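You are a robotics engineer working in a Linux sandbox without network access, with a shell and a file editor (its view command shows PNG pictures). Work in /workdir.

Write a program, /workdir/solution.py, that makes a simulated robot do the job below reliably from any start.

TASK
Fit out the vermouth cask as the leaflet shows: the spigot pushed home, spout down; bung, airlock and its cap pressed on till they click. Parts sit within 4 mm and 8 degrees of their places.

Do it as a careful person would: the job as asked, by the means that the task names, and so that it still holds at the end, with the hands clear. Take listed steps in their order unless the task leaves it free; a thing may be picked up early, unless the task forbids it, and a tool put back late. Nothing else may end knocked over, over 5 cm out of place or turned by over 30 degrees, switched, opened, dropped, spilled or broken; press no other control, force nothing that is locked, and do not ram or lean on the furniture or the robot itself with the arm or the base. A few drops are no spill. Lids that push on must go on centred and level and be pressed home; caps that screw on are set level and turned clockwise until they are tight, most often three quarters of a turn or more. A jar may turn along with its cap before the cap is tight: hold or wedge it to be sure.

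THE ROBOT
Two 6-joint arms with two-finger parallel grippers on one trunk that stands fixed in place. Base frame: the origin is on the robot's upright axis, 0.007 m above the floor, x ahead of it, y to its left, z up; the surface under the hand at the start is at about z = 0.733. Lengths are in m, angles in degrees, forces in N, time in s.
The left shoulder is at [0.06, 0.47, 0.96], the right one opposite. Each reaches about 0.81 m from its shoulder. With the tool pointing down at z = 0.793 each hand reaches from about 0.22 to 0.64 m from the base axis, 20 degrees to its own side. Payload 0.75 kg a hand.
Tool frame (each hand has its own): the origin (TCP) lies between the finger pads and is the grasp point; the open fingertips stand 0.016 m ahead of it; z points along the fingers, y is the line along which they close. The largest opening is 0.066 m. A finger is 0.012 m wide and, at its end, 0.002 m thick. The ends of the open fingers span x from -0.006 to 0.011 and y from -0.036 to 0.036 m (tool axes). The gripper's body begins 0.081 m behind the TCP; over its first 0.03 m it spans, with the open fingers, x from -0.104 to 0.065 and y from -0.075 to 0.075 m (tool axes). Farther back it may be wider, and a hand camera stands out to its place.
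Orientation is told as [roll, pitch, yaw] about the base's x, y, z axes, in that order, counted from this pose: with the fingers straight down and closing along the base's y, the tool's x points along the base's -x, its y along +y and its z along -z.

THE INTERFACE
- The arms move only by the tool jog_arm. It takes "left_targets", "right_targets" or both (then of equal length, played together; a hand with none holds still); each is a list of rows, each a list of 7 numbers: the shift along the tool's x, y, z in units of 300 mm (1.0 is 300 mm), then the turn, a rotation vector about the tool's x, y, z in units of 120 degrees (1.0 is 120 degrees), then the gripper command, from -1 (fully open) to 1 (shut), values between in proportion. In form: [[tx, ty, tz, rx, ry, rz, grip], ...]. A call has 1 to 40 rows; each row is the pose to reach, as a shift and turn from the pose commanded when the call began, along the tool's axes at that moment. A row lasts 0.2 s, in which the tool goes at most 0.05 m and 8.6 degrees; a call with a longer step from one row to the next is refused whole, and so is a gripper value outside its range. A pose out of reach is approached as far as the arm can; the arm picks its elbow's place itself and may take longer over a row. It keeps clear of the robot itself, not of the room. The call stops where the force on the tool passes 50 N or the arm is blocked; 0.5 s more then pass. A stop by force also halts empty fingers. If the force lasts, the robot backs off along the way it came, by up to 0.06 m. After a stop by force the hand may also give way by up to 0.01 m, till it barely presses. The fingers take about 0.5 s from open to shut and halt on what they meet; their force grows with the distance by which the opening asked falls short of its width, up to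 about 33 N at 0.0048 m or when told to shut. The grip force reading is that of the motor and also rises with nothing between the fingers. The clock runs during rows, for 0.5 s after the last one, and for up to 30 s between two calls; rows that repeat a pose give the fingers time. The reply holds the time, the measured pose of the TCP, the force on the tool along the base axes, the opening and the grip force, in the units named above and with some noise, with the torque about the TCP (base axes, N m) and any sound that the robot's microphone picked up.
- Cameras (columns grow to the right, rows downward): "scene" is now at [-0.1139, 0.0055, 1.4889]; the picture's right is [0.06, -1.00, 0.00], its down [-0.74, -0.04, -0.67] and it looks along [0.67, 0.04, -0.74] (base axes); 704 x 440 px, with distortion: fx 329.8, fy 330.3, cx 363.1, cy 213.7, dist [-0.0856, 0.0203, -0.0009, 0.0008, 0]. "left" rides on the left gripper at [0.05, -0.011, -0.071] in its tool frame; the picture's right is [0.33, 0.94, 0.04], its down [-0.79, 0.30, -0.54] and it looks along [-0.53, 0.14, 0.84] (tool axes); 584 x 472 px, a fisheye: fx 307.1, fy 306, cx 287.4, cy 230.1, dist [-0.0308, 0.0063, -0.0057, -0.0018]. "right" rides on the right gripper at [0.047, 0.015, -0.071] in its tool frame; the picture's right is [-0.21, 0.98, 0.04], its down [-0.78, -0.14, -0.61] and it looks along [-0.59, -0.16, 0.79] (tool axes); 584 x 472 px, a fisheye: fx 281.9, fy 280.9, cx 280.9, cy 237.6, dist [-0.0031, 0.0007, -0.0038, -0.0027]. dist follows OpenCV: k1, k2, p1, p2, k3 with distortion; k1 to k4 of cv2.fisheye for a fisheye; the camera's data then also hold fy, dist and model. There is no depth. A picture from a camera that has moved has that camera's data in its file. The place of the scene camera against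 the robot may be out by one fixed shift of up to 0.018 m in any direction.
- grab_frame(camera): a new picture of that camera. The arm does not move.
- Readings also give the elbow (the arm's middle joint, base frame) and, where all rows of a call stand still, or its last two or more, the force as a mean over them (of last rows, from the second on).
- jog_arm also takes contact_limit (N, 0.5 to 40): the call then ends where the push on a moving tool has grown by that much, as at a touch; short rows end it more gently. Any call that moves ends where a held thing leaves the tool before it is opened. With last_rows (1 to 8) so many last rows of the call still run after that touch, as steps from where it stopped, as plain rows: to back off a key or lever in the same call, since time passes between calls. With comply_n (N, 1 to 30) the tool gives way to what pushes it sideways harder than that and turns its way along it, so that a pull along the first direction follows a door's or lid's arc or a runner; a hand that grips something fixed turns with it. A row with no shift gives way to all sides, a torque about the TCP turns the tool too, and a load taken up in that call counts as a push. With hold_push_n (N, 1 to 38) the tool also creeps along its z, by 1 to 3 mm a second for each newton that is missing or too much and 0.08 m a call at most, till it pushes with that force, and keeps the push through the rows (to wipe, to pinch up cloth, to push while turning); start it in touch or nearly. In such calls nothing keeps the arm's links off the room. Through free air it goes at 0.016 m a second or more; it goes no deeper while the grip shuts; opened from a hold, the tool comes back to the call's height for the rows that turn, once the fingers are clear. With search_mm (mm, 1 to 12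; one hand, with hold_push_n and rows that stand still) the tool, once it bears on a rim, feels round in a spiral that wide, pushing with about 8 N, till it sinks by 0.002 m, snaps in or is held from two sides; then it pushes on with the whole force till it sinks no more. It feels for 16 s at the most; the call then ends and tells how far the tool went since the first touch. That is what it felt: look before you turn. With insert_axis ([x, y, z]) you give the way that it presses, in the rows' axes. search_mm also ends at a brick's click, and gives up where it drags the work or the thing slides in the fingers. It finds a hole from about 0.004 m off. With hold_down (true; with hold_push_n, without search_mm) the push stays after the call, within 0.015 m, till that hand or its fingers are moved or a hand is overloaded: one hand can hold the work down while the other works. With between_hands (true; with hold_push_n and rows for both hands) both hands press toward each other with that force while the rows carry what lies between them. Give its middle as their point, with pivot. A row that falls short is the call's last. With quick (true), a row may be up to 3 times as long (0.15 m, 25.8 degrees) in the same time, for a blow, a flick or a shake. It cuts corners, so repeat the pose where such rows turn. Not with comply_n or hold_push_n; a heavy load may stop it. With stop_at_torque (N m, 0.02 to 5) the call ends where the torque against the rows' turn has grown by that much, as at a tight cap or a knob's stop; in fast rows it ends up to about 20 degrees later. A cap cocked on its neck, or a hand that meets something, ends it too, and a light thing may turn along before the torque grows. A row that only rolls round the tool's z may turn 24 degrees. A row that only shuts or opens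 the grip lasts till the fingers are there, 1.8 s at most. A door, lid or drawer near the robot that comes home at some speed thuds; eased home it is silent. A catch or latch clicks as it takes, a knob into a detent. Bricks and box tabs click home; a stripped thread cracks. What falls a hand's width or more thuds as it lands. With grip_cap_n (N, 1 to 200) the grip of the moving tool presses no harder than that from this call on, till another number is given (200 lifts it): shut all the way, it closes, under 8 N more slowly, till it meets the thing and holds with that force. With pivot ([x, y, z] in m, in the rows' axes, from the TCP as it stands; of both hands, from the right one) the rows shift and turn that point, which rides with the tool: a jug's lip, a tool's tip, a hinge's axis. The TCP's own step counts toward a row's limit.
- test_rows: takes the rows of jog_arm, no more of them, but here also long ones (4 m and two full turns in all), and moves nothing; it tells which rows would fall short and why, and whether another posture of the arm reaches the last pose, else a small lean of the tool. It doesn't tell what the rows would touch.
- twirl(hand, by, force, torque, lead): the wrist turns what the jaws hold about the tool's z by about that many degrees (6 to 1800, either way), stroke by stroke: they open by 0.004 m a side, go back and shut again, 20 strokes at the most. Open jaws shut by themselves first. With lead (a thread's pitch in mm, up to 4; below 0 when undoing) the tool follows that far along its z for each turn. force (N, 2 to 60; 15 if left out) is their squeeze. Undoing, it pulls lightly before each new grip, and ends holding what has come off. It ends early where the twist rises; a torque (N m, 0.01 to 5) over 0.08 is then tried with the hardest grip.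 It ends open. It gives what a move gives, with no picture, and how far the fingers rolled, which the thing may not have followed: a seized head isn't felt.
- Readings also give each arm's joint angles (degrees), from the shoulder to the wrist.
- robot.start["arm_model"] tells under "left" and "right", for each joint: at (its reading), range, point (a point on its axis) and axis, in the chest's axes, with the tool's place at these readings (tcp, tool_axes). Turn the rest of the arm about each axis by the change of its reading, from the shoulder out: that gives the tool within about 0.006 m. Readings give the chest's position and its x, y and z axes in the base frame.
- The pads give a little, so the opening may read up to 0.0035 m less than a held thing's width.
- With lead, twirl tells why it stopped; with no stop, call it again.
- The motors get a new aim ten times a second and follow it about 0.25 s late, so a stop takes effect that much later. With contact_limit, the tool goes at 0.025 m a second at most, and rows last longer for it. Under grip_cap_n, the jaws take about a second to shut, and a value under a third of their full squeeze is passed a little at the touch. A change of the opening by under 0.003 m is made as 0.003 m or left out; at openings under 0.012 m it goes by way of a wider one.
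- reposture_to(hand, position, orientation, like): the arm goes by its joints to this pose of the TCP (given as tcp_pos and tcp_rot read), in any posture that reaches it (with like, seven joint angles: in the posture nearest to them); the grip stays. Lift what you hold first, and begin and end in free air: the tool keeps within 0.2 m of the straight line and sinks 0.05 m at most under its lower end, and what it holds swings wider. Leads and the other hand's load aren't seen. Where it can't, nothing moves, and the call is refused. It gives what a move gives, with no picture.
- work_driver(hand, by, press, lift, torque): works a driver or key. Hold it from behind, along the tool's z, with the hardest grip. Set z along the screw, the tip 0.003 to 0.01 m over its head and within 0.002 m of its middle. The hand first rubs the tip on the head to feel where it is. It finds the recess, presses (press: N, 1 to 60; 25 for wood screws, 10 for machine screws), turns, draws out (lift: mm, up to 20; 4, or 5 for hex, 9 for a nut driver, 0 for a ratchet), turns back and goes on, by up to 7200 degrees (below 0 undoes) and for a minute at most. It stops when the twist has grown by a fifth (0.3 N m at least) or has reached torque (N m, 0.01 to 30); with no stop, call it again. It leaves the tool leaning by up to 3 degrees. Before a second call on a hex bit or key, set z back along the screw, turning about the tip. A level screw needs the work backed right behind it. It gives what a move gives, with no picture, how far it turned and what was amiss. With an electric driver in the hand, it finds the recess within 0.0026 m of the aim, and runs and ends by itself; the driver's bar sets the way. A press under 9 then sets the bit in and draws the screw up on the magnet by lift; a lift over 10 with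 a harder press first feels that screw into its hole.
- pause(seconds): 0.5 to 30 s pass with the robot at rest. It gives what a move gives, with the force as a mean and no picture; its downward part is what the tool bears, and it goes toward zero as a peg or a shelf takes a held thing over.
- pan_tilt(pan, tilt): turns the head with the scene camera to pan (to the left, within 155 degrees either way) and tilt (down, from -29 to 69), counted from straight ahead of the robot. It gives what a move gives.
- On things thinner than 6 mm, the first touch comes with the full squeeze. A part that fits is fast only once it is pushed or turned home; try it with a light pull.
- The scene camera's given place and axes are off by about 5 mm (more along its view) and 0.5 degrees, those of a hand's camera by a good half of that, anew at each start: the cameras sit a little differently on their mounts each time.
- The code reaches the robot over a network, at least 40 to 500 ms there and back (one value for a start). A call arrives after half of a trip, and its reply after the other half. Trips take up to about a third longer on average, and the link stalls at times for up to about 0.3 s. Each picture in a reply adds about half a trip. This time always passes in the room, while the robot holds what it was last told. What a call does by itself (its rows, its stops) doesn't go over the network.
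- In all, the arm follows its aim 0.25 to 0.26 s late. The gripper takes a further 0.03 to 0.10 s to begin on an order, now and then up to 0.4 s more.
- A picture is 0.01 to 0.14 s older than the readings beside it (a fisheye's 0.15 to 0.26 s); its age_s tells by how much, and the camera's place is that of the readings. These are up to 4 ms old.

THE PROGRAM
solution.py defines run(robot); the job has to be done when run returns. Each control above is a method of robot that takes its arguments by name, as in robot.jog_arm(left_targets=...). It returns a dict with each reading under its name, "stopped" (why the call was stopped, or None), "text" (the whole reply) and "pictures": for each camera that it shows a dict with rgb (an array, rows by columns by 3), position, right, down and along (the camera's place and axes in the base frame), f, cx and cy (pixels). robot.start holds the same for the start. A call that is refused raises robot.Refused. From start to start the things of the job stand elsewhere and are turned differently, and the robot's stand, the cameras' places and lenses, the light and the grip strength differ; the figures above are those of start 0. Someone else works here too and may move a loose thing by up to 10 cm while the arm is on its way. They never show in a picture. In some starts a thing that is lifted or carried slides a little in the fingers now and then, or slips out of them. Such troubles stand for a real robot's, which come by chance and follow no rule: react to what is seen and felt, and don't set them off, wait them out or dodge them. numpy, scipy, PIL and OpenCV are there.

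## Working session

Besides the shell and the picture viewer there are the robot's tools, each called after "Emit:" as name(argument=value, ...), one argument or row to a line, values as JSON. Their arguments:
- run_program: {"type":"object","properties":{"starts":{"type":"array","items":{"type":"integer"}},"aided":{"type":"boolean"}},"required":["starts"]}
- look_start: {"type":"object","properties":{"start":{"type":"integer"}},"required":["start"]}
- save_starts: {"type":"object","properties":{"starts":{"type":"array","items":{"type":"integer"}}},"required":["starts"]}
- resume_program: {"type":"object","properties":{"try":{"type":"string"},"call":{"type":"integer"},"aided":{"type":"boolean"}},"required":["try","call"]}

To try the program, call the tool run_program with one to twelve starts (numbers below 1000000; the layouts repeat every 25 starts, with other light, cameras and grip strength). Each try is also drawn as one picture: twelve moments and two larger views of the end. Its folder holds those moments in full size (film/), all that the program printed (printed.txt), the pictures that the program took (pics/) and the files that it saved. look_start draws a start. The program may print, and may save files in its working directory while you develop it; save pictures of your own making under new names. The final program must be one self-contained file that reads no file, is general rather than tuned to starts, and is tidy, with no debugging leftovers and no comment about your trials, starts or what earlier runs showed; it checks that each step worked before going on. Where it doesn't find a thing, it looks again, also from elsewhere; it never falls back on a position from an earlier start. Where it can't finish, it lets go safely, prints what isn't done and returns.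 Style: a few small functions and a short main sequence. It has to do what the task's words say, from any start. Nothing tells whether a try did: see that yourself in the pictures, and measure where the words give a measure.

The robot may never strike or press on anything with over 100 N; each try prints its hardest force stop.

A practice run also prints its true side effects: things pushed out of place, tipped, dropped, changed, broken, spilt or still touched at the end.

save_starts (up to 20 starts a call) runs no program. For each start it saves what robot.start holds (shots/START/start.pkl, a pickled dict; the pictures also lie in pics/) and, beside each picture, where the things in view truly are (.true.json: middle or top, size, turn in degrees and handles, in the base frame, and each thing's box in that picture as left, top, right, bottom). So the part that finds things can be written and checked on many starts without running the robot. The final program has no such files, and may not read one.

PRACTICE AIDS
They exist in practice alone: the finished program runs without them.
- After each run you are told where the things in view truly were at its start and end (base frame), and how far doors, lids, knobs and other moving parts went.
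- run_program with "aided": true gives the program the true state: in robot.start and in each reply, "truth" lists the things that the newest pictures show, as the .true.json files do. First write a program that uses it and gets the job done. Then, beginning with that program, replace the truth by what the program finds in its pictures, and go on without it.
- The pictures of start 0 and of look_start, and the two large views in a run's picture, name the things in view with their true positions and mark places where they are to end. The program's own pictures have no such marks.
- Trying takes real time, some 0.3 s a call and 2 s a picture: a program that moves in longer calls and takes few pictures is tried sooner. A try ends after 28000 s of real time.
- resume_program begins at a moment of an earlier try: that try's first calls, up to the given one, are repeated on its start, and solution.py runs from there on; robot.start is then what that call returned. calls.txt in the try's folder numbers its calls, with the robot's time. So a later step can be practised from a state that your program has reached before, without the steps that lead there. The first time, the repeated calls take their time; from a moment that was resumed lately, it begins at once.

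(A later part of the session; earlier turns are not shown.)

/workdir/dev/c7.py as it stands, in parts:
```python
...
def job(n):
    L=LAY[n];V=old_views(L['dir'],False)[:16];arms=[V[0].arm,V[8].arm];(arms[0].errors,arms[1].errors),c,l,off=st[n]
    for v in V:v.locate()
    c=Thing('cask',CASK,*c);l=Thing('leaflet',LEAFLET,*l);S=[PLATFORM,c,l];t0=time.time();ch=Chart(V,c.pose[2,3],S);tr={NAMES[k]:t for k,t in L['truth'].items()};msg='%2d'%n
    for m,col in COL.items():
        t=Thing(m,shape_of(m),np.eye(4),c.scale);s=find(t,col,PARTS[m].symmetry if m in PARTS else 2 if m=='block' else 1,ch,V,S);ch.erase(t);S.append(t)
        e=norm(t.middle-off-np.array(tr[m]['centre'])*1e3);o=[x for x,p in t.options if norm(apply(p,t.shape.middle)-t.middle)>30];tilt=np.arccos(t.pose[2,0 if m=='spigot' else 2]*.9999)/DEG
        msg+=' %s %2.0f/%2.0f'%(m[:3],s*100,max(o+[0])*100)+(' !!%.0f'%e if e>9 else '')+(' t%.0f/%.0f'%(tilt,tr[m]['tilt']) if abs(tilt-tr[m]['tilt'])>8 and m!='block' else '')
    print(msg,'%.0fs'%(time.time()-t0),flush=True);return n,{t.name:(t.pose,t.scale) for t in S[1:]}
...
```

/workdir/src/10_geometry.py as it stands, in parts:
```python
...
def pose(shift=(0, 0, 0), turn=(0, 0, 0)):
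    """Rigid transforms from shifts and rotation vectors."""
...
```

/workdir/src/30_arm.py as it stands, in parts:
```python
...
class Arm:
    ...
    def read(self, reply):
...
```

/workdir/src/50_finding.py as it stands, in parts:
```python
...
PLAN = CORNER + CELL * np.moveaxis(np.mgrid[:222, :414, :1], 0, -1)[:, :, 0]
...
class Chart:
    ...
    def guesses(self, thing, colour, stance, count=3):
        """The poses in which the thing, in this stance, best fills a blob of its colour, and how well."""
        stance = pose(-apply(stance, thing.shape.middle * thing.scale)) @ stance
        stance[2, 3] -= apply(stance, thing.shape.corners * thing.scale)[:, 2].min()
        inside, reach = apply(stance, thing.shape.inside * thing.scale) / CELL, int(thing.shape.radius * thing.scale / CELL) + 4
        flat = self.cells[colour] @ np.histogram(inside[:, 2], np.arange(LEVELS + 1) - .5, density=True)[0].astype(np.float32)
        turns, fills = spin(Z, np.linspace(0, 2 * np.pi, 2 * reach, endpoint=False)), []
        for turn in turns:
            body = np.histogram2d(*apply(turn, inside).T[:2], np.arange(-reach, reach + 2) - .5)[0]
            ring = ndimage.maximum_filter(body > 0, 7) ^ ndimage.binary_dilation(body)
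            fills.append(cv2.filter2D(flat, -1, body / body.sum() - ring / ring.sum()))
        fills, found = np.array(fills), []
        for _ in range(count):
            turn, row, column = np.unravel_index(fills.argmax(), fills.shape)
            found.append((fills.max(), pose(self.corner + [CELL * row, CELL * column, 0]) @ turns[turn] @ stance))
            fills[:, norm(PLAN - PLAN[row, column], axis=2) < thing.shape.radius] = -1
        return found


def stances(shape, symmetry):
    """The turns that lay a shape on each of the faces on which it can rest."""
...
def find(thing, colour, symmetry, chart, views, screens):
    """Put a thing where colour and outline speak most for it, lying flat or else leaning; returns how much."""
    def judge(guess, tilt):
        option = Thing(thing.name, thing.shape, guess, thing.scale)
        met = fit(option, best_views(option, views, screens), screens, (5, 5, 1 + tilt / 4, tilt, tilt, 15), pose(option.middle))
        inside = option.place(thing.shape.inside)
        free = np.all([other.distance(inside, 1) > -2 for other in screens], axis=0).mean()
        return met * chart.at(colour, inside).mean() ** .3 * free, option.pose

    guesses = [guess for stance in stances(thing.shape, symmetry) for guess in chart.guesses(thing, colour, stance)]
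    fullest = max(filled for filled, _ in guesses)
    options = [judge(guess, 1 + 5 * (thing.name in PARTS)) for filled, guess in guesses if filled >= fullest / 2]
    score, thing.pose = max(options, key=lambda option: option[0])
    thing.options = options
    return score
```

View /workdir/dev/v.jpg

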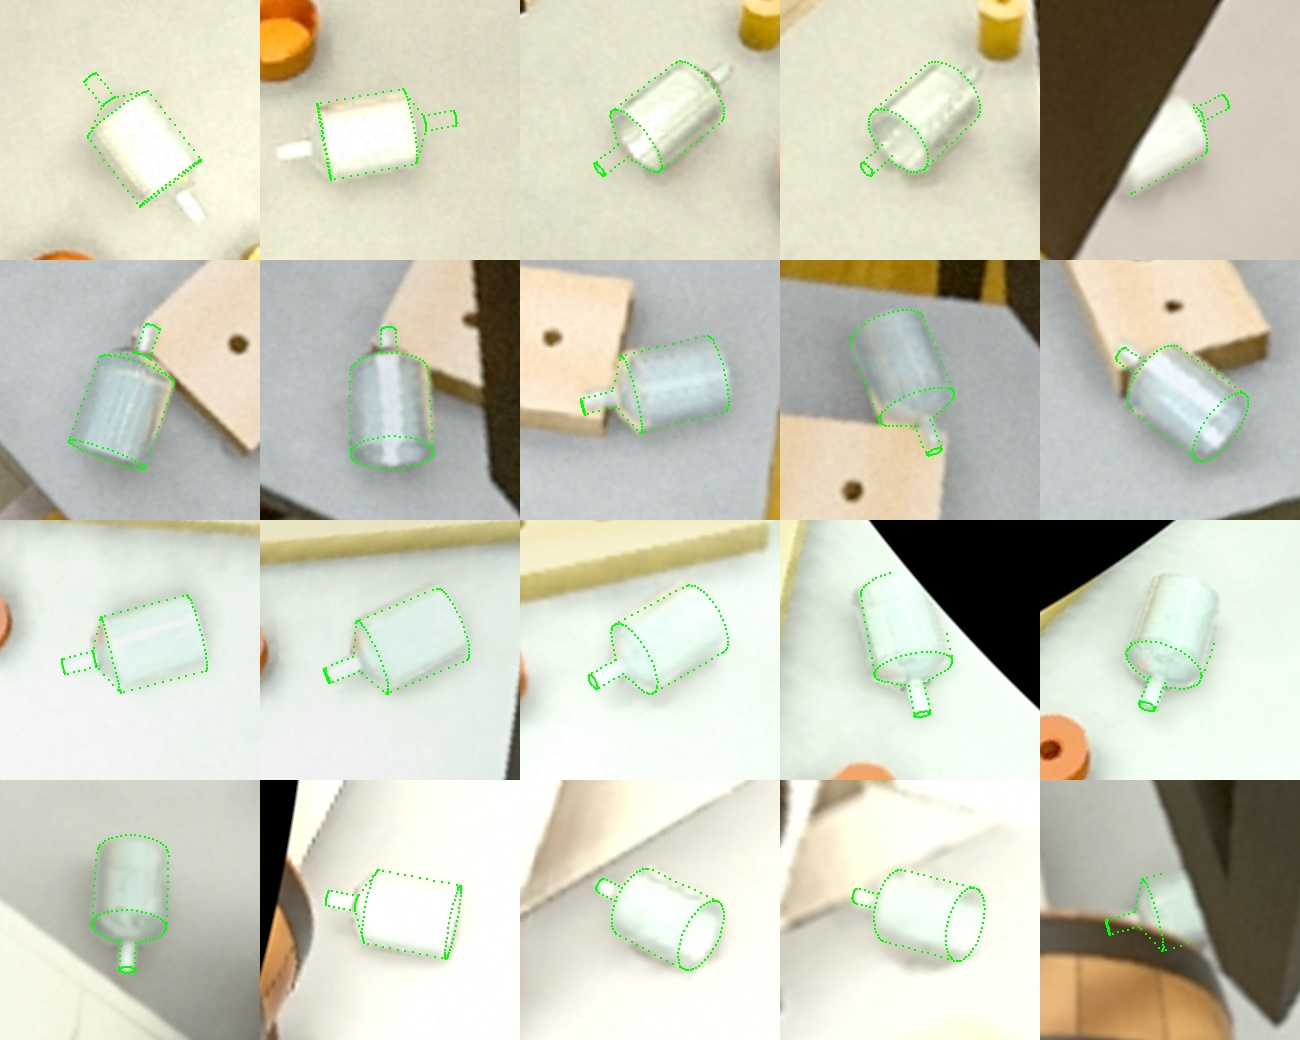

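```bash
cd /workdir; python - <<'E'
s=open('src/50_finding.py').read()
a=s.index("        for _ in range(count):");b=s.index("        return found")
s=s[:a]+'''        for _ in range(count):
            turn, row, column = np.unravel_index(fills.argmax(), fills.shape)
            near = norm(PLAN - PLAN[row, column], axis=2) < thing.shape.radius
            for way in (turn, turn - reach):
                place = PLAN[near][fills[way, near].argmax()] + self.corner * Z
                found.append((fills.max(), pose(place) @ turns[way] @ stance))
            fills[:, near] = -1
'''+s[b:]
s=s.replace("    thing.options = options\n","    thing.options = options\n    thing.dbg=[(f,g) for f,g in guesses]\n")
open('src/50_finding.py','w').write(s)
E
cd dev; sed -i "s/^        msg+=' %s %2.0f/        if os.environ.get('D')==m: [print('%.2f'%f,apply(g,t.shape.middle)-off-np.array(tr[m]['centre'])*1e3,g[2,:3]) for f,g in t.dbg[::2] if norm(apply(g,t.shape.middle)-t.middle)<40];print(max(f for f,g in t.dbg))\n&/" c7.py; D=spigot python c7.py 9
```

```text
0.26 [-4.  -7.  -4.1] [0. 1. 0.]
0.26 [ 4.9  4.9 -4.1] [ 0. -1.  0.]
0.27 [ 2.  -1.1  4. ] [-1. -0.  0.]
0.26 [ 5.   4.9 -5.9] [ 0.4 -0.9  0.1]
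0.27 [ -1.  -10.   -5.9] [0.4 0.9 0.1]
0.28 [2.  1.9 4.8] [-0.9 -0.4  0.1]
0.27 [-1.  -4.1  4.8] [-0.9  0.4  0.1]
0.27 [-4.  -7.   1.9] [-0.5  0.8  0.1]
0.27 [2.  4.9 1.9] [-0.5 -0.8  0.1]
0.27 [-1.  -1.1 -3.6] [ 0.9 -0.2  0.3]
0.28 [-1.  -4.1 -3.6] [0.9 0.2 0.3]
0.35402554
 9 blo 78/30 res 60/22 cup 72/33 spi 51/22 cap 77/ 0 bun 82/ 0 flo 68/ 0 han 69/28 air 45/ 8 17s
```

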